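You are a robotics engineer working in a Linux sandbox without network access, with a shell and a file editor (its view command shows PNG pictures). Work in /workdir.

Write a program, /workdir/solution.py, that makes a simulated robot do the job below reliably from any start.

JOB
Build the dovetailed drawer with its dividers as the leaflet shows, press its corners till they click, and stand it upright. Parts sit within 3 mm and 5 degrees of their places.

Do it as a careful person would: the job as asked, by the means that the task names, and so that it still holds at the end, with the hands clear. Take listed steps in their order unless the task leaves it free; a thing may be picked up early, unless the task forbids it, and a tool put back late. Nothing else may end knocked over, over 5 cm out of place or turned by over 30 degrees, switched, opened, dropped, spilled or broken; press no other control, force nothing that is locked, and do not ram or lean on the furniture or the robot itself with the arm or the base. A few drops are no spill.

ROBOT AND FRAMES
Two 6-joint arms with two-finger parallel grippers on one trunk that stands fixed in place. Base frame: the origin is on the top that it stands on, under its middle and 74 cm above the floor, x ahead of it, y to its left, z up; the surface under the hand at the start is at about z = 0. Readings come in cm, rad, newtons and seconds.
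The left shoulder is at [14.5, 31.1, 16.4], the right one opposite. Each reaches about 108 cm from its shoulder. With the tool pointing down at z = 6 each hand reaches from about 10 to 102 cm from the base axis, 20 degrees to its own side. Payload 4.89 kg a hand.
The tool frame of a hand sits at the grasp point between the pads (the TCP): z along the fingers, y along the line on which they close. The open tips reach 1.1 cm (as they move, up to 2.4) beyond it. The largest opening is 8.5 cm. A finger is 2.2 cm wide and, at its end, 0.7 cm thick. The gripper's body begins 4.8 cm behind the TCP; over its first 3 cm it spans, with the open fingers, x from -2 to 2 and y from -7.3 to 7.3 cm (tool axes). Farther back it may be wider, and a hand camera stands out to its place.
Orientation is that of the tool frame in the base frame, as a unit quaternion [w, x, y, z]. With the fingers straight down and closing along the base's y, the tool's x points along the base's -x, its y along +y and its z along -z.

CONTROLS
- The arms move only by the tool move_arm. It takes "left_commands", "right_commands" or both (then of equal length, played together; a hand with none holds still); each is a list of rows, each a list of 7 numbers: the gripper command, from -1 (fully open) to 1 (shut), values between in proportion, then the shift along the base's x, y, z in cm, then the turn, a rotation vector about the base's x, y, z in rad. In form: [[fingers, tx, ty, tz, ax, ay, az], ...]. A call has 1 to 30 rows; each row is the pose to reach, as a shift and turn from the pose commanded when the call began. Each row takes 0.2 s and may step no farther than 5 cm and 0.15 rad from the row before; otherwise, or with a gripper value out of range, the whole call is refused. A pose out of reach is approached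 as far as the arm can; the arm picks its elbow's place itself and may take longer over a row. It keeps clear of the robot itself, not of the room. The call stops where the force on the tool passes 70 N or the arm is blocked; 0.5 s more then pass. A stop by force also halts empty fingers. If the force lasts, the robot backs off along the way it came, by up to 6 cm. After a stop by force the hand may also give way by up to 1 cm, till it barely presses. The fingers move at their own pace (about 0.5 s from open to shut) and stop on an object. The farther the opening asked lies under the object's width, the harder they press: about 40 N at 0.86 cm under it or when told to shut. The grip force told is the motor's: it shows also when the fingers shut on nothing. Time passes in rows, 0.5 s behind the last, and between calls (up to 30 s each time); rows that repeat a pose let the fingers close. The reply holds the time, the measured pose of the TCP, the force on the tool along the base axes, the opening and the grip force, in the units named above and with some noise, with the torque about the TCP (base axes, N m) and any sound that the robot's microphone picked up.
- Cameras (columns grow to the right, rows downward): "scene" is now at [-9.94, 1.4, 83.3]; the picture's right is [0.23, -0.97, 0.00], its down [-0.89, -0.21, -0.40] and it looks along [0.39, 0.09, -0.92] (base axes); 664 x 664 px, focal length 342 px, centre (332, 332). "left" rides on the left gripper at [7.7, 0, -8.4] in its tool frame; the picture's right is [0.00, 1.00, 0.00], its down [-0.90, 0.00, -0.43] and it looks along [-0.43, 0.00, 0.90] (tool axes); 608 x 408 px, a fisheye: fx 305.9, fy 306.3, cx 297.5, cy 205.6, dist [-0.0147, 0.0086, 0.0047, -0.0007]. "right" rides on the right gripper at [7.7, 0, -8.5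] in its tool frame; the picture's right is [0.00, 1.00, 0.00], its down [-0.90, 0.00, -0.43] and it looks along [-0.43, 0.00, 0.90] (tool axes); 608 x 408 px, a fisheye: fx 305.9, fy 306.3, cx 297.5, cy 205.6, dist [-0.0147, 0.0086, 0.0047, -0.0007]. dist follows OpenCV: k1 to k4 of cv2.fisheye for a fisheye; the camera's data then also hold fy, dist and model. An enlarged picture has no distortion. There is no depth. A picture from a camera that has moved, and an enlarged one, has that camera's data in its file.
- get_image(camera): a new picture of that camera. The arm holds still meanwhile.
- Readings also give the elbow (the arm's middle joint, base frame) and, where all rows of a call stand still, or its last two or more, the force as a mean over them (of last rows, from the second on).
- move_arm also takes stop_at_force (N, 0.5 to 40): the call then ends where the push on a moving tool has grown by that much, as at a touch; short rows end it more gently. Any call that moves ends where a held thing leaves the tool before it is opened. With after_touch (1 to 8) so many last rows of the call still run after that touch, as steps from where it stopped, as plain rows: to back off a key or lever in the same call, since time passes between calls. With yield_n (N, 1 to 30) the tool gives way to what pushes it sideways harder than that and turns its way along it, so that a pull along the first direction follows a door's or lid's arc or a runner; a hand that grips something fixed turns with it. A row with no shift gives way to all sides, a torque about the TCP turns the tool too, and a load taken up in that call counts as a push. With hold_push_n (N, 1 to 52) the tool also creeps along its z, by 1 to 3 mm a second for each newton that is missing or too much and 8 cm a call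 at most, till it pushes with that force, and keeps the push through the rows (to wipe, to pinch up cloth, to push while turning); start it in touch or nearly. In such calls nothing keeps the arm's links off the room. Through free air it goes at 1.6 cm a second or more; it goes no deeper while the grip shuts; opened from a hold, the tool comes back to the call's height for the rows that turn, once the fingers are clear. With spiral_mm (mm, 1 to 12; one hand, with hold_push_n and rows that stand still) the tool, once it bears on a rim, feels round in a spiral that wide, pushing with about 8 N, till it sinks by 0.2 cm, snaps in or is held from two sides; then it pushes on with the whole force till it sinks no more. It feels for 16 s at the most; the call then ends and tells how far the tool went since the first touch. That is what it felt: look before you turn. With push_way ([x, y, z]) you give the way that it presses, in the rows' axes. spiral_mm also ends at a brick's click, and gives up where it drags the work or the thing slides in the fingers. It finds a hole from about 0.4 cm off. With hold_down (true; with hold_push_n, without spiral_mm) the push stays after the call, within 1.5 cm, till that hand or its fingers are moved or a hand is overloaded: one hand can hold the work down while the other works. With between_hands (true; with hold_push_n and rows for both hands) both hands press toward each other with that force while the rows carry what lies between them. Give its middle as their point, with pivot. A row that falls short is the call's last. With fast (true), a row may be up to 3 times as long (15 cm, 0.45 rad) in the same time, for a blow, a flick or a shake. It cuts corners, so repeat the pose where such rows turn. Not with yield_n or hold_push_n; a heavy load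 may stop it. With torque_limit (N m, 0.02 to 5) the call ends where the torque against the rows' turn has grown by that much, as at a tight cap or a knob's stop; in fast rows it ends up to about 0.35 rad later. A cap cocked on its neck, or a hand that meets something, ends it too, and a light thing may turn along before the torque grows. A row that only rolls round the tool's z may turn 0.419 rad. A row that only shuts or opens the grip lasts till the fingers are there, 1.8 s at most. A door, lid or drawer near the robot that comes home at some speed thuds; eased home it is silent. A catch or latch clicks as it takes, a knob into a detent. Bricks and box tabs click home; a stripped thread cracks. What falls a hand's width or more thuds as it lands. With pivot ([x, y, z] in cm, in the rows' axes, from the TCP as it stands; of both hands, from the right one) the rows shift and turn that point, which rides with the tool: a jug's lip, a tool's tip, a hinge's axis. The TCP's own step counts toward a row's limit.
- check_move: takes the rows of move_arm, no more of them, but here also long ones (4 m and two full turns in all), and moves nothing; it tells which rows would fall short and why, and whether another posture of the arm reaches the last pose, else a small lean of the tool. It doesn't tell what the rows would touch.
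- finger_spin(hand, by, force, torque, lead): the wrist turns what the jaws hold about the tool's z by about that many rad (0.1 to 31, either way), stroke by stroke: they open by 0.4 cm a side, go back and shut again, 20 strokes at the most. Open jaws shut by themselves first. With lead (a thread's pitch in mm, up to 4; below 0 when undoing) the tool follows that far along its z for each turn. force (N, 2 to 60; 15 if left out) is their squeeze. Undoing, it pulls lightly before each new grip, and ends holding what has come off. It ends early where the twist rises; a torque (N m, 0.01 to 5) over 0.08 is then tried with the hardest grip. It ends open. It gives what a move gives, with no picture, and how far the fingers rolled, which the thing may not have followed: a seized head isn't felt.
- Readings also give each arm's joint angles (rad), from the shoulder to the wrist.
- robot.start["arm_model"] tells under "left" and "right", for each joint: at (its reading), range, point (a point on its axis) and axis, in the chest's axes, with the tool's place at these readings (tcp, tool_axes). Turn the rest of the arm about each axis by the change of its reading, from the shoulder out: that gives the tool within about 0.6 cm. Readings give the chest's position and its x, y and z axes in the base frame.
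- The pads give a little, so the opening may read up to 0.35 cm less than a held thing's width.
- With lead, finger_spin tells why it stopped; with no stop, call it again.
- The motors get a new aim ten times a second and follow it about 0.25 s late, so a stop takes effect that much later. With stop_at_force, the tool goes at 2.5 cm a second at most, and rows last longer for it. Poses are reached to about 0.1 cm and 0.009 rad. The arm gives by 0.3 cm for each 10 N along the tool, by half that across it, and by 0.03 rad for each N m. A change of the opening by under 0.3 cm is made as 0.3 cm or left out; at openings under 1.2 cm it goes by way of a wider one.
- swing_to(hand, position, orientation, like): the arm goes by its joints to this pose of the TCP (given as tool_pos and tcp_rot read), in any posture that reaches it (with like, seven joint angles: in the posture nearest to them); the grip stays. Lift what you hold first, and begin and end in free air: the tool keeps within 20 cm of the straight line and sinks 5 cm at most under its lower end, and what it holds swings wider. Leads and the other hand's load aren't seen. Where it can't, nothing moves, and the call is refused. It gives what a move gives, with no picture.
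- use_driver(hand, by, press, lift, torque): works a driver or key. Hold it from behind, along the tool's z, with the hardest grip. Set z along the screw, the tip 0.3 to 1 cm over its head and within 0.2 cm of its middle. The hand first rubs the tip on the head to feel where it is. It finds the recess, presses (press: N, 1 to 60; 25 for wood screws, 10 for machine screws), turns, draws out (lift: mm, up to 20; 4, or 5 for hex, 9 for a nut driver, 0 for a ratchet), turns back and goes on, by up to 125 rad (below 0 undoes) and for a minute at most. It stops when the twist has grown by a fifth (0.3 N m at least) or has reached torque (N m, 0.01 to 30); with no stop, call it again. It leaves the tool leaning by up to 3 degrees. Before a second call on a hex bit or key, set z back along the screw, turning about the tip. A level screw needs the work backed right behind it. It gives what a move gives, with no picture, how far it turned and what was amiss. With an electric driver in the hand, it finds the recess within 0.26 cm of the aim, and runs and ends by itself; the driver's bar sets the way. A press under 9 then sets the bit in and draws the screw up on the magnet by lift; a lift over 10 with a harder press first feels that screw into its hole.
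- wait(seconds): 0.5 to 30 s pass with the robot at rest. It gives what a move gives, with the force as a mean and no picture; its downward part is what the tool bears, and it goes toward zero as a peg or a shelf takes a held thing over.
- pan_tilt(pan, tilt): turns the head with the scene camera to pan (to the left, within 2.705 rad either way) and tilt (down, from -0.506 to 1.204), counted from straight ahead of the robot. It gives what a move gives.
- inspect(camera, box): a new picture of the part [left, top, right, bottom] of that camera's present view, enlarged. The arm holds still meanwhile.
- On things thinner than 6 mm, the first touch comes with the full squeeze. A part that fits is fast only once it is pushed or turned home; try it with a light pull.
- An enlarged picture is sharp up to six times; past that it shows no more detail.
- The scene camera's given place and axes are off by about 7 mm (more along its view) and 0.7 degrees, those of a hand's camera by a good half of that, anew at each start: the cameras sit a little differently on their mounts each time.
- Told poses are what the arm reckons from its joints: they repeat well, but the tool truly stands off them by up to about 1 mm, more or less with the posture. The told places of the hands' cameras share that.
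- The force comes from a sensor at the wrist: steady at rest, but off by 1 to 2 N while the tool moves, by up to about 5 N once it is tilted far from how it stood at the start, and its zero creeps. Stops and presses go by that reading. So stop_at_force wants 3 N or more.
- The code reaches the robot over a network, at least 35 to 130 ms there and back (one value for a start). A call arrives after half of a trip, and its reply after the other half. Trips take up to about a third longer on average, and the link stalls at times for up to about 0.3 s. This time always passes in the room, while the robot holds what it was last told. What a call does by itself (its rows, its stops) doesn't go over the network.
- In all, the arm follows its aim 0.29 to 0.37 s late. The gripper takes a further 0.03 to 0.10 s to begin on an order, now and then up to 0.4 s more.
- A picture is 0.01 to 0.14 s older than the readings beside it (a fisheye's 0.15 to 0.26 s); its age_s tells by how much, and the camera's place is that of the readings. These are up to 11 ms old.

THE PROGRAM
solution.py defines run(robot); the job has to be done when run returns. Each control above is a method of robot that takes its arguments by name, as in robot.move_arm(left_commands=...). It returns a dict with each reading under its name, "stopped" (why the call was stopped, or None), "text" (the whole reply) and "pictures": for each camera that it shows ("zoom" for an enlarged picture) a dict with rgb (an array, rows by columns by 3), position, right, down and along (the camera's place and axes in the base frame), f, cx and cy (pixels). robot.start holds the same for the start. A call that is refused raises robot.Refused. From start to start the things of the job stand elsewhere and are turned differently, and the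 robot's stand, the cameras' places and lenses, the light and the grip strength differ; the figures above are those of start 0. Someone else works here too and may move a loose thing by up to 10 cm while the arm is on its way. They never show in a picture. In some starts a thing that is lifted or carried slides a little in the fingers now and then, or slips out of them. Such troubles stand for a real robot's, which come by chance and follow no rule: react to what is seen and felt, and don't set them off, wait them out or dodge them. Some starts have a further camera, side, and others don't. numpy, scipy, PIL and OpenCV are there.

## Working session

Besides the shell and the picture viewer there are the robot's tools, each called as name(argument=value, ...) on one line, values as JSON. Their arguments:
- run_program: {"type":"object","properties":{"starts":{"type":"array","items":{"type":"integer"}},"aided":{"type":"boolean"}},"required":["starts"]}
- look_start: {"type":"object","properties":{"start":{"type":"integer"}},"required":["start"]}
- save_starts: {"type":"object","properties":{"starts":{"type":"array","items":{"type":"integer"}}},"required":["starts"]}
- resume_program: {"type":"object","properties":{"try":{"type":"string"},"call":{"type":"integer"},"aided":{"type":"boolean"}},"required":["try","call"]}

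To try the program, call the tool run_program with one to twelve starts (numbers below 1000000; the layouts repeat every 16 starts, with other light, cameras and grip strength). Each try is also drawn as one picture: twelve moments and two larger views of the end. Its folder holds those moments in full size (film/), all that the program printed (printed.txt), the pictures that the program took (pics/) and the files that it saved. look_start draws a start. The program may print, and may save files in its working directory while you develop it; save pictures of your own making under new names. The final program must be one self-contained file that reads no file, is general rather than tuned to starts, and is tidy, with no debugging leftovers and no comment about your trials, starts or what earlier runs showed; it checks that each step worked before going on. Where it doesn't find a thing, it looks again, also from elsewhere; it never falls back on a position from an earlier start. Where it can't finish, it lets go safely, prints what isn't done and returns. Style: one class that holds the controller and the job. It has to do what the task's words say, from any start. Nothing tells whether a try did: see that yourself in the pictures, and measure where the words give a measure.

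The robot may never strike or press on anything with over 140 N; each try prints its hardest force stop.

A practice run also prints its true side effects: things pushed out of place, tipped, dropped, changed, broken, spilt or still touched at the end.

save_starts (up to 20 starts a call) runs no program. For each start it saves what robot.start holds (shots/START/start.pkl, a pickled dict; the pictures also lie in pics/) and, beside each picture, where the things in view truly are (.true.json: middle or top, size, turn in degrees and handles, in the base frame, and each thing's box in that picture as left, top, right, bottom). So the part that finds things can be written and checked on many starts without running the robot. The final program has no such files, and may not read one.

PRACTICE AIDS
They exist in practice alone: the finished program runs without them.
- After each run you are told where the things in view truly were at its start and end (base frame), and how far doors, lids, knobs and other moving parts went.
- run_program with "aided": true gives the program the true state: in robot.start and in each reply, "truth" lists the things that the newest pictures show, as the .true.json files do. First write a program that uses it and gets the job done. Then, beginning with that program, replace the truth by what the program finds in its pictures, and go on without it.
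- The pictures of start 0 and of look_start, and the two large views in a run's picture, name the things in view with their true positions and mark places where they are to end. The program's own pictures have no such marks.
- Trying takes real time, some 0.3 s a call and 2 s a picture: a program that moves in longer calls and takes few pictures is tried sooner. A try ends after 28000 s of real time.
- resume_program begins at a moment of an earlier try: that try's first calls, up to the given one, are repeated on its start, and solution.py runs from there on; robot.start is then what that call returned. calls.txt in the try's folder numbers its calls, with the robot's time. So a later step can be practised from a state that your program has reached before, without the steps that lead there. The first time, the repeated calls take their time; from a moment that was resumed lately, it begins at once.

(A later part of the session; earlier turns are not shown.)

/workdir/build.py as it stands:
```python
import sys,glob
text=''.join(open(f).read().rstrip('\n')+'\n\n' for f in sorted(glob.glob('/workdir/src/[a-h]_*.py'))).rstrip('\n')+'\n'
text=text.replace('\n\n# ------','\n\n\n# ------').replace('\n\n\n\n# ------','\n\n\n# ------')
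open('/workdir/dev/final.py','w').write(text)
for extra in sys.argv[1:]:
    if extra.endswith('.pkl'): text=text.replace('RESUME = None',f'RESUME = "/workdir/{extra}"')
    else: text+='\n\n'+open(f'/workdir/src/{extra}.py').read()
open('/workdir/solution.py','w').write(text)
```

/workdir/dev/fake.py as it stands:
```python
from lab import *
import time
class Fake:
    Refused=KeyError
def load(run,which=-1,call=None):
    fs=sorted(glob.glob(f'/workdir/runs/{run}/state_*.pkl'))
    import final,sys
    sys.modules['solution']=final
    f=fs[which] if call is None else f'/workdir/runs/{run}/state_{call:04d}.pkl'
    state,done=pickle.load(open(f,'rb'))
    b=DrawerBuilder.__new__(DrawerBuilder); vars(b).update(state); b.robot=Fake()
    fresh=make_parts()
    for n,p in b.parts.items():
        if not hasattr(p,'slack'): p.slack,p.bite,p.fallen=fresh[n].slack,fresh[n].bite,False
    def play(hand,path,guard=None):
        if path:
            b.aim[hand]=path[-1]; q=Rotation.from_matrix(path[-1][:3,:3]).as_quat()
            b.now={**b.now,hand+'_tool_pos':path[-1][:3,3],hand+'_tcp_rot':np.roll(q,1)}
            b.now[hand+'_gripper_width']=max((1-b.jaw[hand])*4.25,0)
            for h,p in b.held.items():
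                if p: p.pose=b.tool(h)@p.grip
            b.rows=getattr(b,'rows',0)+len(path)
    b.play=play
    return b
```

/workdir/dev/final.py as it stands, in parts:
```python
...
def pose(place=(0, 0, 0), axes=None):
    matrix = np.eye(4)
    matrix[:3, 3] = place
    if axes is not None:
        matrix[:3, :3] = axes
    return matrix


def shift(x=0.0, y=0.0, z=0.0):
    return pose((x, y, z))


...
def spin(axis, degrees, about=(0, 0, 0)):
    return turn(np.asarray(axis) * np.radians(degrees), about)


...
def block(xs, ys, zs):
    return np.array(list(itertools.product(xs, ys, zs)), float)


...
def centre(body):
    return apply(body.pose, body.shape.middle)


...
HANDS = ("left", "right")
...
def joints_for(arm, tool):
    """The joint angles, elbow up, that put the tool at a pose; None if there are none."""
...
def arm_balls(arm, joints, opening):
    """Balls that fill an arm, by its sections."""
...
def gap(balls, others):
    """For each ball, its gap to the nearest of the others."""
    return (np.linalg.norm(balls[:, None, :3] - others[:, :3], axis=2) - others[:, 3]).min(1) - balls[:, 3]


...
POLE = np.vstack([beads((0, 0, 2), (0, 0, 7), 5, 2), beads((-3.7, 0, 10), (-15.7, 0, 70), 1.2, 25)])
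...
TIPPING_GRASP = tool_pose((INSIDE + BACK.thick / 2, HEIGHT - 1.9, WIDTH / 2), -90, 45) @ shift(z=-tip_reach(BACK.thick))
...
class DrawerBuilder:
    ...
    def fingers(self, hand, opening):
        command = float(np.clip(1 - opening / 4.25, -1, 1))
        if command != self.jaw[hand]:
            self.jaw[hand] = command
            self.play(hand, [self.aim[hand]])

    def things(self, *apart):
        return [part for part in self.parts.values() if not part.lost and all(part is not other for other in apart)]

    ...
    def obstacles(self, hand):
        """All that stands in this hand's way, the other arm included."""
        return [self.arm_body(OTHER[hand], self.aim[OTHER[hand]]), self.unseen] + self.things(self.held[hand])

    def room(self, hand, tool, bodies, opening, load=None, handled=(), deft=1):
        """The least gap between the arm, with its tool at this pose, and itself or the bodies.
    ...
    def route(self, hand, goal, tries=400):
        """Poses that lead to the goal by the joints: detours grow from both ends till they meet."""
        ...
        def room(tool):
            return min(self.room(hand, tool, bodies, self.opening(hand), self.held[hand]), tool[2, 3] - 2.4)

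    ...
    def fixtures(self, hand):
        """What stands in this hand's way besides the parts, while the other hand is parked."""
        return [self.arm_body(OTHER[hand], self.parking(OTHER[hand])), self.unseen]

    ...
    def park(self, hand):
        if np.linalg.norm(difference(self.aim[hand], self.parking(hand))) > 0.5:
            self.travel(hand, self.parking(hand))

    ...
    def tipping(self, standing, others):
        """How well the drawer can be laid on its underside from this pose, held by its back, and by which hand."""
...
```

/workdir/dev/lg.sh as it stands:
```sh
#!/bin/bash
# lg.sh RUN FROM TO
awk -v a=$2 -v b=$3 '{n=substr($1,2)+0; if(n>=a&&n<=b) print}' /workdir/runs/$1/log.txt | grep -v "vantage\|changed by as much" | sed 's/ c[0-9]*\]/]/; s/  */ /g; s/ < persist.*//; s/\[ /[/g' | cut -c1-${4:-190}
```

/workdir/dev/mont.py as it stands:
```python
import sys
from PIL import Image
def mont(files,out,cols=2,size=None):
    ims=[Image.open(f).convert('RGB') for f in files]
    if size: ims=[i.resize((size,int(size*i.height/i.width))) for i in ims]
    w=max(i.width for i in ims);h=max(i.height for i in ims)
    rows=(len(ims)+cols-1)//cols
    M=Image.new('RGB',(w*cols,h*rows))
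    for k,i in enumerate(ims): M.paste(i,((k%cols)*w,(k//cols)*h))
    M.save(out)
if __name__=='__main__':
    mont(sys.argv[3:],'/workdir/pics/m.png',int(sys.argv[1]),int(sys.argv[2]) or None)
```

```bash
cd /workdir && for r in 37 43; do echo "== $r"; grep -n "STEP\|TROUBLE\|site\|DROP" runs/042_start$r/log.txt | sed 's/ c[0-9]*\]/]/; s/ < persist.*//' | cut -c1-170 | head -60; done
```

```text
== 37
1:[0 t0] STEP survey rss 89
18:[20 t50] STEP calibrate right rss 270
20:[33 t103] STEP calibrate left rss 270
22:[47 t147] STEP lay_side rss 270
23:[47 t147] site [28.   4.   0.7] x-10.0 y80.0 up[0. 0. 1.] 
30:[64 t196] STEP fit_in back rss 270
43:[92 t260] STEP fit_in front rss 270
56:[125 t343] STEP fit_in bottom rss 270
62:[142 t394] TROUBLE the drawer is not where it was < look < fit_in
76:[180 t501] STEP fit_in right side rss 270
84:[195 t539] TROUBLE the right side has slid in the fingers < fit_in
95:[217 t582] STEP press_corners rss 270
115:[243 t634] STEP stand_upright rss 270
117:[258 t670] TROUBLE the left arm did not get through (out of reach) < play < move < stand_upright
118:[261 t674] TROUBLE the left arm did not get through (out of reach) < play < move < release < recover
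119:[262 t675] TROUBLE the left arm did not get through (out of reach) < play < move < recover
120:[263 t676] TROUBLE the left arm did not get through (out of reach) < play < move < recover
121:[264 t677] TROUBLE the left arm did not get through (out of reach) < play < move < recover
122:[265 t678] TROUBLE the left arm did not get through (out of reach) < play < move < recover
123:[265 t678] STEP let_go rss 270
== 43
1:[0 t0] STEP survey rss 89
15:[18 t34] STEP calibrate right rss 270
17:[30 t95] STEP calibrate left rss 270
19:[45 t141] STEP lay_side rss 270
20:[45 t141] site [26.  13.   0.7] x60.0 y150.0 up[0. 0. 1.] 
27:[59 t173] STEP fit_in back rss 270
40:[91 t241] STEP fit_in front rss 270
53:[127 t319] STEP fit_in bottom rss 270
67:[168 t414] STEP fit_in right side rss 270
81:[201 t483] STEP press_corners rss 270
101:[226 t532] STEP stand_upright rss 270
102:[228 t539] TROUBLE there is no free way for the right arm < travel < travel < stand_upright
103:[228 t539] TROUBLE there is no free way for the right arm < travel < travel < stand_upright
104:[228 t539] TROUBLE there is no free way for the right arm < travel < travel < stand_upright
105:[228 t539] TROUBLE there is no free way for the right arm < travel < travel < stand_upright
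106:[228 t539] TROUBLE there is no free way for the right arm < travel < travel < stand_upright
107:[228 t539] TROUBLE there is no free way for the right arm < travel < travel < stand_upright
108:[228 t539] STEP let_go rss 270
```

```bash
cd /workdir && dev/lg.sh 042_start37 125 270 200; cat runs/042_start37/calls.txt | sed -n '245,266p' | cut -c1-260; ls runs/042_start37 | head -80 | tr '\n' ' '
```

```text
[125 t343] STEP fit_in bottom rss 270
[131 t366] spot right bottom [44.41 -38.47 9.85] x-88.7 y1.3 up[0. -0.02 1. ] share 0.79 seen 118
[133 t369] spot right bottom [44.43 -38.51 9.86] x-88.7 y1.2 up[0.01 -0.02 1. ] share 0.77 seen 139
[136 t376] clasp right bottom hold w0.4 o0 lean 0 at [44.57 -38.4 18.14] along [-0.02 -0.01 -1. ] opening 0.40 force [0.13 0.2 1.47]
[137 t379] fetched bottom by right width 0.40 along [-0.02 -0.01 -1. ] place [28.02 2.25 17.92] along [0. -0. -1.]
[142 t394] TROUBLE the drawer is not where it was < look < fit_in
[142 t394] look bottom close False share 0.77/0.07 misfit [0.06 -0.04 22.9 0.05 -0.08 23. ]
[148 t411] locate drawer views 1 [34.09 1.34 9.67] x-33.5 y56.5 up[-0. -0. 1.] merit 0.82 ok True
[149 t424] fetched bottom by right width 0.40 along [0. 0. -1.] place [33.33 -0.09 17.95] along [0. -0. -1.]
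[155 t443] gauge bottom share 0.67 seen 222 slid 0.05 cm 1.0 deg
[155 t443] look bottom close False share 0.67/0.69 misfit [0.12 -0.09 23.07 0.03 -0.21 22.75]
[164 t458] look bottom close True share 0.89/0.76 misfit [0.04 -0.05 17.77 0.06 -0.03 17.96]
[172 t490] sunk [-0. 0.02 -0.08 -0.03 -0.02 -0.12] force [0.2 -0.2 1.1]
[174 t494] pressed (8,) force [-1.05 -1.18 10.6 ] clicks 2 z 17.91 [0.02 0.06 -0.08 -0.01 0.02 -0.12]
[177 t495] gauge bottom share 0.90 seen 206 slid 0.11 cm 0.4 deg
[177 t495] look bottom close False share 0.90/0.61 misfit [0.02 0.02 -0.03 0.03 0.04 0.01]
[180 t501] STEP fit_in right side rss 270
[185 t516] spot left right side [23.07 38.04 0.51] x12.9 y102.9 up[0. -0. 1.] share 0.96 seen 126
[187 t519] spot left right side [23.08 38.05 0.51] x12.9 y102.9 up[0. -0. 1.] share 0.92 seen 103
[189 t524] clasp left right side hold w5.6 o1.5 lean 30 at [24.93 38.53 2.44] along [-0.49 -0.11 -0.87] opening 5.62 force [0.04 0.41 1.69]
[190 t527] fetched right side by left width 5.62 along [-0.49 -0.12 -0.87] place [35.54 0.55 20.59] along [-0.42 0.27 -0.87]
[195 t539] gauge right side share 0.75 seen 223 slid 0.60 cm 19.5 deg
[195 t539] look right side close False share 0.75/0.54 misfit [0.43 -0.37 2.6 -0.49 0.32 9.29]
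[195 t539] TROUBLE the right side has slid in the fingers < fit_in
[197 t548] fetched right side by left width 5.62 along [-0.42 0.27 -0.87] place [36.16 0.2 20.42] along [-0.63 0.43 -0.65]
[201 t556] gauge right side share 0.66 seen 230 slid 0.04 cm 0.2 deg
[201 t556] look right side close False share 0.66/0.48 misfit [-0.02 0.02 6.45 -0.01 0.04 6.43]
[207 t563] look right side close True share 0.90/0.47 misfit [-0.01 0.05 1.36 0.02 0.09 1.38]
[209 t571] sunk [-0.02 -0. 0.23 0.02 0.05 0.18] force [0.8 1. 3.5]
[211 t574] pressed (8,) force [-0.19 1.57 11.96] clicks 2 z 20.58 [-0.02 -0.04 0.21 0.04 0.05 0.13]
[214 t576] gauge right side share 0.87 seen 215 slid 0.05 cm 0.3 deg
[214 t576] look right side close False share 0.87/0.63 misfit [-0.02 -0. 0.2 -0. 0.02 0.22]
[217 t582] STEP press_corners rss 270
[220 t590] spot left drawer [34.1 1.44 9.72] x-33.2 y56.8 up[-0. -0. 1.] share 0.84 seen 161
[226 t600] reply snap | 
[226 t602] pressed (55, 3, 0.4) force [-1.97 3.5 27.48] clicks 3 z 21.55 
[230 t608] dbg Traceback (most recent call last):
[234 t616] spot left drawer [34.16 1.37 9.73] x-33.3 y56.7 up[0. -0. 1.] share 0.81 seen 294
[237 t623] pressed (55, 3, 0.4) force [0.5 -0.2 1.1] clicks 3 z 21.62 
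[241 t629] dbg Traceback (most recent call last):
[243 t634] STEP stand_upright rss 270
[246 t642] spot left drawer [34.18 1.41 9.73] x-32.5 y57.5 up[0. -0. 1.] share 0.57 seen 462
[258 t670] TROUBLE the left arm did not get through (out of reach) < play < move < stand_upright
[261 t674] TROUBLE the left arm did not get through (out of reach) < play < move < release < recover
[262 t675] TROUBLE the left arm did not get through (out of reach) < play < move < recover
[263 t676] TROUBLE the left arm did not get through (out of reach) < play < move < recover
[264 t677] TROUBLE the left arm did not get through (out of reach) < play < move < recover
[265 t678] TROUBLE the left arm did not get through (out of reach) < play < move < recover
[265 t678] STEP let_go rss 270
[267 t688] END
245 642.2 s move_arm
246 642.4 s inspect
247 644.9 s move_arm
248 648.0 s move_arm
249 649.3 s move_arm
250 651.3 s move_arm
251 654.8 s move_arm
252 657.2 s move_arm
253 659.6 s move_arm
254 662.1 s move_arm
255 664.5 s move_arm
256 666.9 s move_arm
257 669.4 s move_arm
258 670.5 s move_arm
259 671.7 s move_arm
260 672.8 s move_arm
261 673.8 s move_arm
262 674.7 s move_arm
263 675.7 s move_arm
264 676.7 s move_arm
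265 677.7 s move_arm
266 684.1 s move_arm
calls.txt d0017_locate_leaflet_0.jpg d0017_locate_right_side_0.jpg d0020_locate_right_side_0.jpg d0052_spot_left_side_0.jpg d0054_spot_left_side_0.jpg d0064_spot_left_side_0.jpg d0069_spot_back_0.jpg d0071_spot_back_0.jpg d0079_look_back_0.jpg d0079_look_back_1.jpg d0084_look_back_0.jpg d0084_look_back_1.jpg d0084_look_back_2.jpg d0084_look_back_3.jpg d0097_spot_front_0.jpg d0099_spot_front_0.jpg d0108_look_front_0.jpg d0108_look_front_1.jpg d0117_look_front_0.jpg d0117_look_front_1.jpg d0117_look_front_2.jpg d0117_look_front_3.jpg d0131_spot_bottom_0.jpg d0133_spot_bottom_0.jpg d0142_look_bottom_0.jpg d0142_look_bottom_1.jpg d0148_locate_drawer_0.jpg d0155_look_bottom_0.jpg d0155_look_bottom_1.jpg d0164_look_bottom_0.jpg d0164_look_bottom_1.jpg d0164_look_bottom_2.jpg d0164_look_bottom_3.jpg d0177_look_bottom_0.jpg d0177_look_bottom_1.jpg d0185_spot_right_side_0.jpg d0187_spot_right_side_0.jpg d0195_look_right_side_0.jpg d0195_look_right_side_1.jpg d0201_look_right_side_0.jpg d0201_look_right_side_1.jpg d0207_look_right_side_0.jpg d0207_look_right_side_1.jpg d0207_look_right_side_2.jpg d0207_look_right_side_3.jpg d0214_look_right_side_0.jpg d0214_look_right_side_1.jpg d0220_spot_drawer_0.jpg d0234_spot_drawer_0.jpg d0246_spot_drawer_0.jpg film film.png log.txt pics printed.txt solution.py state_0000.pkl state_0020.pkl state_0033.pkl state_0047.pkl state_0064.pkl state_0092.pkl state_0125.pkl state_0180.pkl state_0217.pkl state_0243.pkl state_0265.pkl 
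```

```bash
cd /workdir && cat dev/lab.py dev/t1.py; cat > dev/t3.py <<'E'
from fake import *
b=load('042_start43',call=226)
d=b.drawer
print(centre(d), d.pose[:3,:3])
others=b.things(d)
print([ (o.name, centre(o).round(1)) for o in others])
offset = max(block(range(-12, 13, 3), range(-12, 13, 3), [0]), key=lambda offset: min(b.tipping(pose(offset) @ d.pose, others)[0], 0.5) - 0.02 * np.linalg.norm(offset))
print(offset, b.tipping(pose(offset)@d.pose,others), b.tipping(d.pose,others))
print({h:b.aim[h][:3,3] for h in HANDS})
g=d.pose@TIPPING_GRASP@shift(z=-8)
for h in HANDS:
    print(h, joints_for(b.arms[h],g))
    for o in b.obstacles(h): print(getattr(o,'name','?'), b.room(h,g,[o],3.5))
E
python3 build.py >/dev/null; cd dev && python3 t3.py
```

```text
import sys,glob,pickle,json
sys.path.insert(0,'/workdir/dev')
import numpy as np, cv2
from PIL import Image
from final import *
np.set_printoptions(precision=2,suppress=True,linewidth=170)
def survey(n):
    return pickle.load(open(glob.glob(f'/workdir/runs/03[89]_start{n}/survey.pkl')[0],'rb'))
def tile(ims,cols,out='/workdir/pics/m.png',size=None):
    if size: ims=[cv2.resize(i,(size,int(size*i.shape[0]/i.shape[1])),interpolation=cv2.INTER_AREA) for i in ims]
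    h=max(i.shape[0] for i in ims);w=max(i.shape[1] for i in ims);rows=(len(ims)+cols-1)//cols
    M=np.zeros((rows*h,cols*w,3),np.uint8)
    for k,i in enumerate(ims): M[(k//cols)*h:(k//cols)*h+i.shape[0],(k%cols)*w:(k%cols)*w+i.shape[1]]=i
    Image.fromarray(M).save(out)
def overlay(view,bodies,scenery=(),k=1,gain=None):
    gain=gain or float(np.clip(110/view.image.mean(),1,2.5))
    im=np.clip(view.image*gain,0,255).astype(np.uint8)
    if k!=1: im=cv2.resize(im,None,fx=k,fy=k,interpolation=cv2.INTER_CUBIC)
    cols=[(0,255,255),(255,0,255),(255,255,0),(0,255,0),(80,120,255),(255,80,80)]
    for i,b in enumerate(bodies):
        e=visible_edges(view,b,list(bodies)+list(scenery))
        for p,n,r in zip(e.pixels,e.normals,e.reach):
            t=np.array([-n[1],n[0]])*r*0.45
            a,c=((p-t+.5)*k-.5)*16,((p+t+.5)*k-.5)*16
            cv2.line(im,tuple(a.astype(int).tolist()),tuple(c.astype(int).tolist()),cols[i%6],1,cv2.LINE_AA,4)
    return im
from fake import *
for run in ['040_start0']+[f'041_start{n}' for n in range(17,27)]:
    b=load(run,1)
    out=[]
    for hand in HANDS[::-1]:
        got=[]
        b.view=lambda h,*a:(got.append(b.aim[h]),1/0 if len(got)==5 else None,Record(stance=Record(pose=SAME)))[2]
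        import final; final.search=lambda *a,**k:0
        t=time.time()
        try: b.calibrate(hand)
        except Exception as e: pass
        out.append(' '.join(f"({g[0,3]-centre(b.drawer)[0]:.0f},{g[1,3]-centre(b.drawer)[1]:.0f},{heading(-g[:3,0]):.0f})" for g in got)+f' {time.time()-t:.1f}s')
    t=time.time(); b.choose_site()
    print(run,' | '.join(out),'site',apply(b.site,b.drawer.shape.middle)[:2],round(heading(b.site[:3,0])),f'{time.time()-t:.1f}s')
[26.04 12.92  9.75] [[ 0.51 -0.86 -0.  ]
 [ 0.86  0.51 -0.  ]
 [ 0.    0.    1.  ]]
[('first long divider', array([ 18.7, -12.8,   2.9])), ('second long divider', array([ 20.7, -16. ,   2.9])), ('first short divider', array([ 22.8, -19.2,   2.9])), ('second short divider', array([ 24.9, -22.4,   2.9])), ('rack', array([ 21.8, -17.6,   1.4])), ('holder', array([ 43.7, -20. ,   1.7])), ('leaflet', array([66.5,  8.8, 13.2]))]
[0. 0. 0.] (2.0, 'right') (2.0, 'right')
{'left': array([21.94,  5.98, 26.56]), 'right': array([ 34., -60.,  35.])}
left None
? -inf
? -inf
drawer -inf
first long divider -inf
second long divider -inf
first short divider -inf
second short divider -inf
rack -inf
holder -inf
leaflet -inf
right [1.35 0.72 1.14 1.56 2.31 2.  ]
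? -7.604994521250477
? 9.229945425876057
drawer 3.2500713288930205
first long divider 9.229945425876057
second long divider 9.229945425876057
first short divider 9.229945425876057
second short divider 9.229945425876057
rack 9.229945425876057
holder 9.229945425876057
leaflet 9.229945425876057
```

```bash
cd /workdir && cat >> dev/t3.py <<'E'
b.park('left')
for o in b.obstacles('right')[:2]: print(getattr(o,'name','?'), b.room('right',g,[o],3.5))
print(g, joints_for(b.arms['right'],b.aim['right']), b.arms['right'].limits.T)
b.fingers('right',3.5)
import time
t=time.time(); p=b.route('right',g); print(p and len(p), time.time()-t)
print('----37')
b=load('042_start37',call=243)
d=b.drawer
others=b.things(d)
print([ (o.name, centre(o).round(1)) for o in others])
print(b.mat)
offset = max(block(range(-12, 13, 3), range(-12, 13, 3), [0]), key=lambda offset: min(b.tipping(pose(offset) @ d.pose, others)[0], 0.5) - 0.02 * np.linalg.norm(offset))
print(offset, b.tipping(pose(offset)@d.pose,others), b.tipping(d.pose,others))
st=pose(offset)@d.pose
for a in (0,45,60,75,90):
    t=st@spin(X,a)@TIPPING_GRASP
    j=joints_for(b.arms['left'],t)
    m=arm_balls(b.arms['left'],j,1)
    print(a,t[:3,3],t[:3,2],j,{k:round(gap(v,POLE).min(),1) for k,v in vars(m).items()},{k:round(gap(v,m.root).min(),1) for k,v in vars(m).items()})
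E
cd dev && python3 t3.py | tail -32
```

```text
drawer 3.2500713288930205
first long divider 9.229945425876057
second long divider 9.229945425876057
first short divider 9.229945425876057
second short divider 9.229945425876057
rack 9.229945425876057
holder 9.229945425876057
leaflet 9.229945425876057
? -11.669228735324698
? 9.229945425876057
[[-0.61  0.51  0.61 24.01]
 [ 0.36  0.86 -0.36 25.69]
 [-0.71  0.   -0.71 17.15]
 [ 0.    0.    0.    1.  ]] [-0.99 -0.45  1.9   1.45  1.57 -0.46] [[-2.97 -1.66  0.03 -1.15 -2.97 -3.05]
 [ 2.97  1.95  2.86  4.76  2.97  3.05]]
None 0.00327301025390625
----37
[('first long divider', array([ 27.8, -28.6,   2.9])), ('second long divider', array([ 25.9, -31.9,   2.9])), ('first short divider', array([ 24. , -35.2,   2.9])), ('second short divider', array([ 22.1, -38.5,   2.9])), ('rack', array([ 25. , -33.6,   1.4])), ('holder', array([ 44.4, -38.6,   1.7])), ('leaflet', array([ 68.9, -14.4,  13.3]))]
[[ -1.     0.02  12.07]
 [ -1.    -0.    11.88]
 [ -0.02  -1.   -19.79]
 [  1.     0.   -40.68]
 [  0.02   1.   -11.31]
 [  0.     1.   -10.82]
 [ -0.    -1.   -20.38]
 [  0.24  -0.97 -29.25]]
[-6.  0.  0.] (np.float64(0.5196811736852496), 'left') (np.float64(0.0907754059723409), 'left')
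0 [37.94 -1.94 11.43] [-0.39 -0.59 -0.71] [ 0.35  0.26  2.07  2.1   0.81 -1.89] {'root': np.float64(17.8), 'forearm': np.float64(27.6), 'wrist': np.float64(38.1), 'camera': np.float64(37.9), 'palm': np.float64(33.6), 'fingers': np.float64(31.0)} {'root': np.float64(-12.0), 'forearm': np.float64(-11.1), 'wrist': np.float64(24.4), 'camera': np.float64(38.7), 'palm': np.float64(35.5), 'fingers': np.float64(36.2)}
45 [32.75 -9.85 12.  ] [-0. -0. -1.] [ 0.86  0.32  1.8   2.12  1.57 -1.29] {'root': np.float64(22.2), 'forearm': np.float64(21.2), 'wrist': np.float64(28.7), 'camera': np.float64(31.6), 'palm': np.float64(27.6), 'fingers': np.float64(26.2)} {'root': np.float64(-12.0), 'forearm': np.float64(-11.1), 'wrist': np.float64(28.2), 'camera': np.float64(42.9), 'palm': np.float64(40.3), 'fingers': np.float64(43.6)}
60 [ 31.16 -12.27  10.56] [ 0.14  0.21 -0.97] [ 1.01  0.44  1.66  1.99  1.81 -1.13] {'root': np.float64(19.1), 'forearm': np.float64(18.0), 'wrist': np.float64(25.9), 'camera': np.float64(29.5), 'palm': np.float64(26.0), 'fingers': np.float64(24.6)} {'root': np.float64(-12.0), 'forearm': np.float64(-11.1), 'wrist': np.float64(29.1), 'camera': np.float64(42.9), 'palm': np.float64(41.2), 'fingers': np.float64(44.9)}
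75 [ 29.83 -14.29   8.41] [ 0.27  0.42 -0.87] [ 1.12  0.59  1.5   1.81  2.01 -0.97] {'root': np.float64(15.3), 'forearm': np.float64(14.2), 'wrist': np.float64(25.0), 'camera': np.float64(27.8), 'palm': np.float64(24.7), 'fingers': np.float64(23.5)} {'root': np.float64(-12.0), 'forearm': np.float64(-11.1), 'wrist': np.float64(29.2), 'camera': np.float64(41.4), 'palm': np.float64(41.1), 'fingers': np.float64(44.8)}
90 [ 28.86 -15.79   5.72] [ 0.39  0.59 -0.71] [ 1.2   0.76  1.33  1.56  2.18 -0.78] {'root': np.float64(11.3), 'forearm': np.float64(10.2), 'wrist': np.float64(25.1), 'camera': np.float64(26.6), 'palm': np.float64(24.1), 'fingers': np.float64(22.9)} {'root': np.float64(-12.0), 'forearm': np.float64(-11.1), 'wrist': np.float64(29.2), 'camera': np.float64(38.7), 'palm': np.float64(40.3), 'fingers': np.float64(43.3)}
```

```bash
cd /workdir && cat >> dev/t3.py <<'E'
for a in (0,45,60,75,90):
    t=st@spin(X,a)@TIPPING_GRASP
    print(a,b.room('left',t,b.fixtures('left'),3.5), b.room('right',t,b.fixtures('right'),3.5))
E
cd dev && python3 t3.py | tail -5; cd ..; for r in 44 46; do echo "== $r"; grep -n "STEP\|TROUBLE\|site\|DROP\|GAVE" runs/042_start$r/log.txt | sed 's/ c[0-9]*\]/]/; s/ < persist.*//; s/ rss.*//' | cut -c1-150 | head -70; done
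```

```text
0 15.822959950497644 13.039741980064228
45 8.238707162580692 14.85244645072008
60 3.4225609659017273 8.955195503651222
75 -4.346699818087604 -0.4515778544775664
90 -10.70037813764703 -inf
== 44
1:[0 t0] STEP survey
19:[22 t72] STEP calibrate right
21:[34 t111] STEP calibrate left
23:[48 t157] STEP lay_side
24:[48 t157] site [34.   0.   0.7] x0.0 y90.0 up[0. 0. 1.] 
26:[55 t178] TROUBLE the left side is not where it was < spot < pick_up < fetch < lay_side
36:[73 t217] STEP fit_in back
49:[100 t278] STEP fit_in front
54:[110 t302] TROUBLE the front slipped out of the fingers < read < play < move < pick_up < fetch < fit_in
64:[127 t369] TROUBLE the front slipped out of the fingers < read < play < travel < travel < fit_in
81:[165 t478] TROUBLE the left arm did not get through (out of reach) < play < move < release < fit_in
== 46
1:[0 t0] STEP survey
15:[18 t35] STEP calibrate right
17:[28 t90] STEP calibrate left
19:[41 t129] STEP lay_side
20:[41 t129] site [34.9  12.88  0.7 ] x161.5 y-108.5 up[0. 0. 1.] same
21:[41 t129] STEP fit_in back
34:[69 t192] STEP fit_in front
42:[86 t242] TROUBLE the front has slid in the fingers < fit_in
52:[107 t295] STEP fit_in bottom
66:[141 t385] STEP fit_in right side
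80:[172 t454] STEP press_corners
86:[186 t482] TROUBLE the left arm did not get through (stopped in row 3 (left hand): the force on the tool passed its limit at 74 N (the readings are
115:[207 t524] STEP stand_upright
119:[227 t567] STEP fit_in first long divider
124:[236 t589] DROP first long divider row 6 of 12 [33.07 12.84 11.55]
126:[238 t591] TROUBLE the first long divider slipped out of the fingers < read < play < fingers < travel < fit_in
144:[280 t705] STEP fit_in second long divider
149:[290 t732] DROP second long divider row 14 of 16 [39.53 27.12 13.17]
150:[292 t735] TROUBLE the second long divider slipped out of the fingers < read < play < fingers < travel < fit_in
163:[312 t828] TROUBLE enough looks < retrieve < find < pick_up < fetch < fit_in
164:[312 t828] TROUBLE enough looks < retrieve < find < pick_up < fetch < fit_in
165:[312 t828] TROUBLE enough looks < retrieve < find < pick_up < fetch < fit_in
166:[312 t828] TROUBLE enough looks < retrieve < find < pick_up < fetch < fit_in
167:[312 t828] TROUBLE enough looks < retrieve < find < pick_up < fetch < fit_in
168:[312 t828] GAVE UP ('second long divider',)
169:[312 t828] STEP let_go
170:[313 t852] STEP fit_in first short divider
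175:[323 t875] DROP first short divider row 5 of 20 [29.51  1.16 10.45]
176:[325 t877] TROUBLE the first short divider slipped out of the fingers < read < play < fingers < travel < fit_in
188:[361 t980] TROUBLE the left arm did not get through (out of reach) < play < vantage < fit_in
191:[365 t992] TROUBLE the left arm did not get through (out of reach) < play < vantage < fit_in
194:[369 t1002] TROUBLE the left arm did not get through (out of reach) < play < vantage < fit_in
197:[373 t1012] TROUBLE the left arm did not get through (out of reach) < play < vantage < fit_in
200:[377 t1022] TROUBLE the left arm did not get through (out of reach) < play < vantage < fit_in
202:[377 t1022] GAVE UP ('first short divider',)
203:[377 t1022] STEP let_go
205:[386 t1050] STEP fit_in second short divider
210:[396 t1072] DROP second short divider row 2 of 18 [24.93 -5.2  10.14]
211:[398 t1075] TROUBLE the second short divider slipped out of the fingers < read < play < fingers < travel < fit_in
233:[468 t1260] TROUBLE the second short divider does not go in < sink < fit_in
244:[490 t1323] TROUBLE the second short divider does not go in < sink < fit_in
255:[516 t1396] TROUBLE the second short divider does not go in < sink < fit_in
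267:[539 t1460] TROUBLE the second short divider does not go in < sink < fit_in
279:[568 t1543] TROUBLE the second short divider does not go in < sink < fit_in
281:[568 t1543] GAVE UP ('second short divider',)
282:[568 t1543] STEP let_go
284:[575 t1565] STEP check_drawer
287:[578 t1570] STEP let_go
```

```bash
cd /workdir && dev/lg.sh 042_start44 100 170 210; dev/lg.sh 042_start46 172 200 260;  grep -h "snap\|reply" runs/042_start46/log.txt | sed -n 1,12p
```

```text
[100 t278] STEP fit_in front rss 279
[105 t293] spot left front [30.58 11.68 0.68] x3.3 y81.3 up[-1. 0. 0.] share 0.91 seen 105
[107 t296] spot left front [30.56 11.69 0.65] x5.0 y81.4 up[-1. 0. 0.] share 0.88 seen 96
[109 t301] clasp left front hold w5.6 o0 lean 45 at [31.17 11.63 2.29] along [-0.7 0.11 -0.71] opening 5.62 force [-0.04 -0.57 2.11]
[110 t301] reply None | row 6 (left hand): the held thing left the tool; the commanded p
[110 t302] TROUBLE the front slipped out of the fingers < read < play < move < pick_up < fetch < fit_in
[118 t318] pick_out front views 3 [30.48 11.45 0.68] x69.5 y81.3 up[-1. 0.01 0. ] merit 0.83 ok True TRUE [('drawer front', [30.5, 11.3, 1.5], -99.0, 90)]
[121 t353] spot left front [30.39 11.46 0.66] x53.6 y81.4 up[-1. 0.01 0. ] share 0.90 seen 101
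[123 t356] spot left front [30.35 11.44 0.63] x44.3 y81.4 up[-1. 0.01 0.01] share 0.92 seen 90
[125 t361] clasp left front hold w5.6 o1.5 lean 45 at [29.48 11.57 2.29] along [-0.69 0.11 -0.71] opening 5.62 force [-0.12 -0.18 2.53]
[126 t364] fetched front by left width 5.62 along [-0.69 0.11 -0.71] place [22.8 0.09 8.72] along [0.7 0. -0.71]
[127 t364] reply thud | row 21 (left hand): the held thing left the tool; the commanded 
[127 t369] TROUBLE the front slipped out of the fingers < read < play < travel < travel < fit_in
[134 t383] pick_out front views 3 [43.68 29.06 0.69] x10.9 y155.1 up[-1. -0.01 0. ] merit 0.73 ok True TRUE [('drawer front', [43.7, 29.0, 1.5], 5.0, 90)]
[138 t421] spot left front [43.68 29.08 0.63] x-8.8 y155.1 up[-1. -0. 0.] share 0.57 seen 206
[140 t424] spot left front [43.66 29.05 0.56] x-35.7 y155.1 up[-1. -0. -0.] share 0.66 seen 191
[142 t429] clasp left front hold w5.6 o1.5 lean 45 at [44.59 30.99 2.19] along [-0.29 -0.64 -0.71] opening 5.62 force [-0.76 -0.45 1.7 ]
[143 t432] fetched front by left width 5.62 along [-0.29 -0.64 -0.71] place [22.84 0.09 11.74] along [0.7 0. -0.71]
[148 t447] gauge front share 0.76 seen 213 slid 0.18 cm 0.3 deg
[148 t447] look front close False share 0.76/0.85 misfit [0.1 0.07 6.37 0.08 0.05 6.37]
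[157 t462] look front close True share 0.71/0.89 misfit [0.02 -0.02 1.42 0.01 0. 1.42]
[158 t466] sunk [0.12 -0.04 0.17 0.09 -0.02 0.17] force [-1.1 -0.7 -1.3]
[162 t472] reply snap | 
[162 t473] pressed (50, 2) force [-1.12 1.51 14.68] clicks 2 z 11.86 [0.14 -0.02 0.05 0.1 -0.01 0.05]
[165 t478] TROUBLE the left arm did not get through (out of reach) < play < move < release < fit_in
[172 t454] STEP press_corners rss 275
[175 t462] spot left drawer [35.14 12.77 9.77] x161.3 y-108.7 up[0. 0. 1.] share 0.80 seen 292
[183 t476] reply snap | 
[183 t478] pressed (55, 3, 0.4) force [-5.36 3.63 48.68] clicks 3 z 21.54 
[186 t481] reply None | row 3 (left hand): the force on the tool passed its limit at 74 
[186 t482] TROUBLE the left arm did not get through (stopped in row 3 (left hand): the force on the tool passed its limit at 74 N (the readings are from after the stop); the commanded pose is now the measured one) < play < move < press < press_corners
[186 t482] dbg now the measured one)
[189 t487] spot left drawer [35.16 12.76 9.77] x161.3 y-108.7 up[-0. 0. 1.] share 0.84 seen 160
[191 t492] pressed (55, 3, 0.4) force [0.2 -0.4 0.4] clicks 3 z 21.57 
[195 t499] dbg Traceback (most recent call last):
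[199 t506] spot left drawer [35.14 12.83 9.77] x161.4 y-108.6 up[-0. 0. 1.] share 0.92 seen 155
[63 t177 c38]    reply None | row 12 (left hand): the force on the tool changed by as much as 
[66 t185 c38]    reply snap | 
[101 t282 c48]    reply None | row 12 (left hand): the force on the tool changed by as much as 
[104 t288 c48]    reply snap | 
[133 t368 c55]    reply None | row 22 (left hand): the force on the tool changed by as much as 
[164 t438 c61]    reply None | row 13 (left hand): the force on the tool changed by as much as 
[178 t466 c63]    reply None | row 9 (left hand): the force on the tool changed by as much as w
[183 t476 c63]    reply snap | 
[186 t481 c63]    reply None | row 3 (left hand): the force on the tool passed its limit at 74 
[191 t490 c64]    reply None | row 9 (left hand): the force on the tool changed by as much as w
[202 t511 c64]    reply None | row 9 (left hand): the force on the tool changed by as much as w
[237 t589 c69]    reply thud | 
```

```bash
cd /workdir && for d in runs/04[012]_*; do echo "$d: $( (cat $d/log.txt 2>/dev/null || cat $d/printed.txt) | grep -i "DROP\|slipped\|has slid\|not where it was\|been moved" | sed 's/ c[0-9]*\]/]/; s/ < .*//; s/TROUBLE the //; s/ out of the fingers//; s/ in the fingers//; s/ row.*//; s/\[[0-9]* t/[/' | tr '\n' ';' | cut -c1-520)"; done
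```

```text
runs/040_start0: [155] left side is not where it was;
runs/041_start17: [162] back is not where it was;
runs/041_start18: 
runs/041_start19: [286] bottom slipped;[570] first long divider slipped;
runs/041_start20: [312] bottom is not where it was;[327] bottom is not where it was;
runs/041_start21: 
runs/041_start22: 
runs/041_start23: [220] front slipped;
runs/041_start24: [188] back slipped;
runs/041_start25: [427] right side slipped;
runs/041_start26: [229] front is not where it was;
runs/042_start34: [644] DROP first long divider;[647] first long divider slipped;[782] DROP second long divider;[784] second long divider slipped;[916] DROP first short divider;[918] first short divider slipped;[1090] DROP second short divider;[1092] second short divider slipped;
runs/042_start37: [394] drawer is not where it was;[539] right side has slid;
runs/042_start39: [576] DROP first long divider;[579] first long divider slipped;[716] DROP second long divider;[718] second long divider slipped;[963] DROP first short divider;[965] first short divider slipped;[1218] first short divider has slid;[1332] first short divider has slid;[1385] DROP second short divider;[1387] second short divider slipped;
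runs/042_start40: [197] DROP back;[200] back slipped;
runs/042_start43: 
runs/042_start44: [178] left side is not where it was;[302] front slipped;[369] front slipped;
runs/042_start45: [142] left side is not where it was;[218] DROP back;[221] back slipped;[364] DROP front;[367] front slipped;
runs/042_start46: [242] front has slid;[589] DROP first long divider;[591] first long divider slipped;[732] DROP second long divider;[735] second long divider slipped;[875] DROP first short divider;[877] first short divider slipped;[1072] DROP second short divider;[1075] second short divider slipped;
runs/042_start47: [432] drawer is not where it was;[726] DROP first long divider;[728] first long divider slipped;[864] DROP second long divider;[866] second long divider slipped;[1045] DROP first short divider;[1048] first short divider slipped;[1175] DROP second short divider;[1177] second short divider slipped;
runs/042_start50: [139] left side is not where it was;[202] DROP back;[204] back slipped;[348] DROP front;[351] front slipped;[603] DROP right side;[605] right side slipped;[667] right side slipped;
runs/042_start55: [201] DROP back;[203] back slipped;[341] DROP front;[344] front slipped;
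```

```bash
cd /workdir && for d in runs/042_*; do echo "== $d"; grep "pick_out\|no room\|GAVE\|cannot\|not go in\|should be\|did not get\|come into\|no way\|not sit" $d/log.txt | sed 's/ c[0-9]*\]/]/; s/ < .*//; s/TROUBLE the //; s/TROUBLE //; s/views 3 //; s/ x[-0-9.]* y[-0-9.]*//; s/TRUE.*//; s/  */ /g; s/ t[0-9]*\]/]/; s/pick_out //; s/\[ /[/g' | uniq -f1 -c | cut -c6-130; done
```

```text
== runs/042_start34
 1 [268] first long divider [25.35 -10.13 0.39] up[-0.01 -1. 0.01] merit 0.73 ok True 
 1 [268] there is no room to take the first long divider
 1 [274] first long divider [25.38 -10.11 0.39] up[-0.01 -1. 0.01] merit 0.71 ok True 
 1 [274] there is no room to take the first long divider
 1 [280] first long divider [25.39 -10.08 0.36] up[-0.01 -1. 0.01] merit 0.71 ok True 
 1 [280] there is no room to take the first long divider
 1 [280] GAVE UP ('first long divider',)
 1 [300] second long divider [25.35 -10.11 0.37] up[-0.01 -1. 0.03] merit 0.68 ok True 
 1 [300] there is no room to take the second long divider
 1 [306] second long divider [25.39 -10.08 0.4 ] up[-0.01 -1. -0. ] merit 0.72 ok True 
 1 [306] there is no room to take the second long divider
 1 [312] second long divider [25.38 -10.08 0.36] up[-0.01 -1. 0.03] merit 0.69 ok True 
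 1 [312] there is no room to take the second long divider
 1 [312] GAVE UP ('second long divider',)
 1 [332] first short divider [23. -20.7 3.15] up[-0. 1. -0.01] merit 0.81 ok True 
 1 [402] second short divider [25.72 -10.18 0.47] up[0.02 -1. 0. ] merit 0.48 ok False 
 1 [408] second short divider [25.16 -9.88 0.48] up[-0.01 1. 0.01] merit 0.59 ok True 
 1 [408] there is no room to take the second short divider
 1 [418] second short divider [25.11 -9.95 0.36] up[-0.01 1. 0.03] merit 0.52 ok True 
 1 [418] there is no room to take the second short divider
 1 [418] GAVE UP ('second short divider',)
== runs/042_start37
 6 [258] left arm did not get through (out of reach)
== runs/042_start39
 1 [250] first long divider [36.88 5.1 1.2 ] up[-0.01 -0.91 0.41] merit 0.47 ok False 
 1 [256] first long divider [33. 5.14 4.05] up[-0.01 0.61 -0.79] merit 0.39 ok False 
 1 [263] first long divider [35.02 6.27 3.88] up[-0.02 0.03 -1. ] merit 0.42 ok False 
 1 [263] GAVE UP ('first long divider',)
 1 [283] second long divider [31.68 -16.27 4.49] up[-0.43 -0.9 -0.07] merit 0.70 ok True 
 1 [332] second long divider is not where it should be in the fingers
 1 [379] first short divider [32.37 -19.06 1.63] up[-0.01 -0.67 -0.74] merit 0.63 ok True 
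 3 [425] first short divider does not go in
 1 [501] GAVE UP ('first short divider',)
 1 [529] second short divider [35.89 -27.34 0.19] up[0.01 -1. -0.01] merit 0.65 ok True 
 5 [571] second short divider does not go in
 1 [667] GAVE UP ('second short divider',)
== runs/042_start40
 1 [79] back [46.02 -2.01 7.27] up[-0.48 -0.87 0.08] merit 0.28 ok False 
 1 [87] back [42.81 -4.14 2.76] up[-0.31 -0.95 0. ] merit 0.27 ok False 
 1 [96] back [45.23 -11.99 6.78] up[-0.43 -0.84 0.32] merit 0.39 ok False 
== runs/042_start43
== runs/042_start44
 1 [118] front [30.48 11.45 0.68] up[-1. 0.01 0. ] merit 0.83 ok True 
 1 [134] front [43.68 29.06 0.69] up[-1. -0.01 0. ] merit 0.73 ok True 
 1 [165] left arm did not get through (out of reach)
== runs/042_start45
 1 [85] back [33.78 9.32 1.72] up[1. -0. 0.] merit 0.83 ok True 
 1 [136] front [38.34 22.32 2.82] up[0. -1. -0.] merit 0.57 ok True 
 3 [165] front is not where it should be in the fingers
 1 [197] front does not go in
 1 [204] front is not where it should be in the fingers
== runs/042_start46
 1 [186] left arm did not get through (stopped in row 3 (left hand): the force on the tool passed its limit at 74 N (the read
 1 [246] first long divider [33.07 12.81 2.05] up[0.01 0.01 1. ] merit 0.73 ok True 
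 1 [300] second long divider [38.11 25.53 3.29] up[-0.16 -0.98 -0.07] merit 0.29 ok False 
 1 [306] second long divider [57.52 33.86 2.74] up[-0. -0.62 0.79] merit 0.29 ok False 
 1 [312] second long divider [20.42 -1.61 2.94] up[0.05 0. 1. ] merit 0.14 ok False 
 1 [312] GAVE UP ('second long divider',)
 1 [333] first short divider [32.55 3.67 0.41] up[0.02 1. 0.03] merit 0.77 ok True 
 5 [361] left arm did not get through (out of reach)
 1 [377] GAVE UP ('first short divider',)
 1 [409] second short divider [25.64 -4.45 3.02] up[0.21 -0.98 0.03] merit 0.80 ok True 
 5 [468] second short divider does not go in
 1 [568] GAVE UP ('second short divider',)
== runs/042_start47
 1 [158] bottom does not go in
 1 [299] first long divider [28.82 -24.87 2.7 ] up[0. -0.03 1. ] merit 0.27 ok False 
 1 [305] first long divider [30.94 -15.33 1.82] up[-0.02 -0.94 -0.34] merit 0.29 ok False 
 1 [311] first long divider [28.37 -25.12 3.02] up[-0.03 -0.08 1. ] merit 0.17 ok False 
 1 [311] GAVE UP ('first long divider',)
 1 [331] second long divider [32.86 -11.28 4.63] up[-0.24 0.93 -0.27] merit 0.74 ok True 
 1 [398] first short divider [33.46 -20. 0.88] up[-0. -1. 0.01] merit 0.84 ok True 
 1 [398] there is no room to take the first short divider
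 1 [404] first short divider [33.47 -19.95 0.86] up[0. 1. 0.] merit 0.84 ok True 
 1 [404] there is no room to take the first short divider
 1 [410] first short divider [33.47 -19.94 0.88] up[0. 1. 0.01] merit 0.84 ok True 
 1 [410] there is no room to take the first short divider
 1 [410] GAVE UP ('first short divider',)
 1 [430] second short divider [30.55 -36.72 3.17] up[-0.01 -0.03 1. ] merit 0.07 ok False 
 1 [437] second short divider [31.04 -36.59 2.92] up[0.02 -0.01 1. ] merit 0.03 ok False 
 1 [443] second short divider [30.61 -36.51 2.95] up[0.03 0.01 1. ] merit 0.30 ok False 
 1 [443] GAVE UP ('second short divider',)
== runs/042_start50
 1 [85] back [46.93 28.06 0.62] up[-1. -0.01 -0.01] merit 0.80 ok True 
 1 [133] front [37.43 26.47 0.91] up[-1. -0.04 -0. ] merit 0.74 ok True 
 1 [226] right side [35.34 -5.17 0.77] up[0. -0. 1.] merit 0.77 ok True 
 1 [242] right side [18.16 9.36 4.21] up[0.02 -1. -0.07] merit 0.44 ok False 
 1 [248] right side [44.44 9.75 7.74] up[-0.23 0.95 -0.19] merit 0.46 ok False 
== runs/042_start55
 1 [81] back [53.54 14.12 0.64] up[-1. 0.01 -0.01] merit 0.76 ok True 
 1 [129] front [12.96 6.9 2.31] up[-0.8 -0.59 0. ] merit 0.77 ok True 
 5 [188] front does not go in
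```

```bash
cd /workdir && ls runs/042_*/d*_out_*_0.jpg | tr '\n' ' ' | sed 's/runs.042_start//g'; python3 dev/mont.py 4 420 runs/042_start34/d0268_out*_0.jpg runs/042_start34/d0300_out*_0.jpg runs/042_start39/d0250_out*_0.jpg runs/042_start40/d0079_out*_0.jpg runs/042_start46/d0300_out*_0.jpg runs/042_start47/d0299_out*_0.jpg runs/042_start47/d0398_out*_0.jpg runs/042_start47/d0430_out*_0.jpg runs/042_start50/d0242_out*_0.jpg runs/042_start55/d0129_out*_0.jpg runs/042_start45/d0136_out*_0.jpg runs/042_start46/d0409_out*_0.jpg
```

```text
34/d0268_out_first_long_divider_0.jpg 34/d0274_out_first_long_divider_0.jpg 34/d0280_out_first_long_divider_0.jpg 34/d0300_out_second_long_divider_0.jpg 34/d0306_out_second_long_divider_0.jpg 34/d0312_out_second_long_divider_0.jpg 34/d0332_out_first_short_divider_0.jpg 34/d0402_out_second_short_divider_0.jpg 34/d0408_out_second_short_divider_0.jpg 34/d0418_out_second_short_divider_0.jpg 39/d0250_out_first_long_divider_0.jpg 39/d0256_out_first_long_divider_0.jpg 39/d0263_out_first_long_divider_0.jpg 39/d0283_out_second_long_divider_0.jpg 39/d0379_out_first_short_divider_0.jpg 39/d0529_out_second_short_divider_0.jpg 40/d0079_out_back_0.jpg 40/d0087_out_back_0.jpg 40/d0096_out_back_0.jpg 44/d0118_out_front_0.jpg 44/d0134_out_front_0.jpg 45/d0085_out_back_0.jpg 45/d0136_out_front_0.jpg 46/d0246_out_first_long_divider_0.jpg 46/d0300_out_second_long_divider_0.jpg 46/d0306_out_second_long_divider_0.jpg 46/d0312_out_second_long_divider_0.jpg 46/d0333_out_first_short_divider_0.jpg 46/d0409_out_second_short_divider_0.jpg 47/d0299_out_first_long_divider_0.jpg 47/d0305_out_first_long_divider_0.jpg 47/d0311_out_first_long_divider_0.jpg 47/d0331_out_second_long_divider_0.jpg 47/d0398_out_first_short_divider_0.jpg 47/d0404_out_first_short_divider_0.jpg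 47/d0410_out_first_short_divider_0.jpg 47/d0430_out_second_short_divider_0.jpg 47/d0437_out_second_short_divider_0.jpg 47/d0443_out_second_short_divider_0.jpg 50/d0085_out_back_0.jpg 50/d0133_out_front_0.jpg 50/d0226_out_right_side_0.jpg 50/d0242_out_right_side_0.jpg 50/d0248_out_right_side_0.jpg 55/d0081_out_back_0.jpg 55/d0129_out_front_0.jpg 
```

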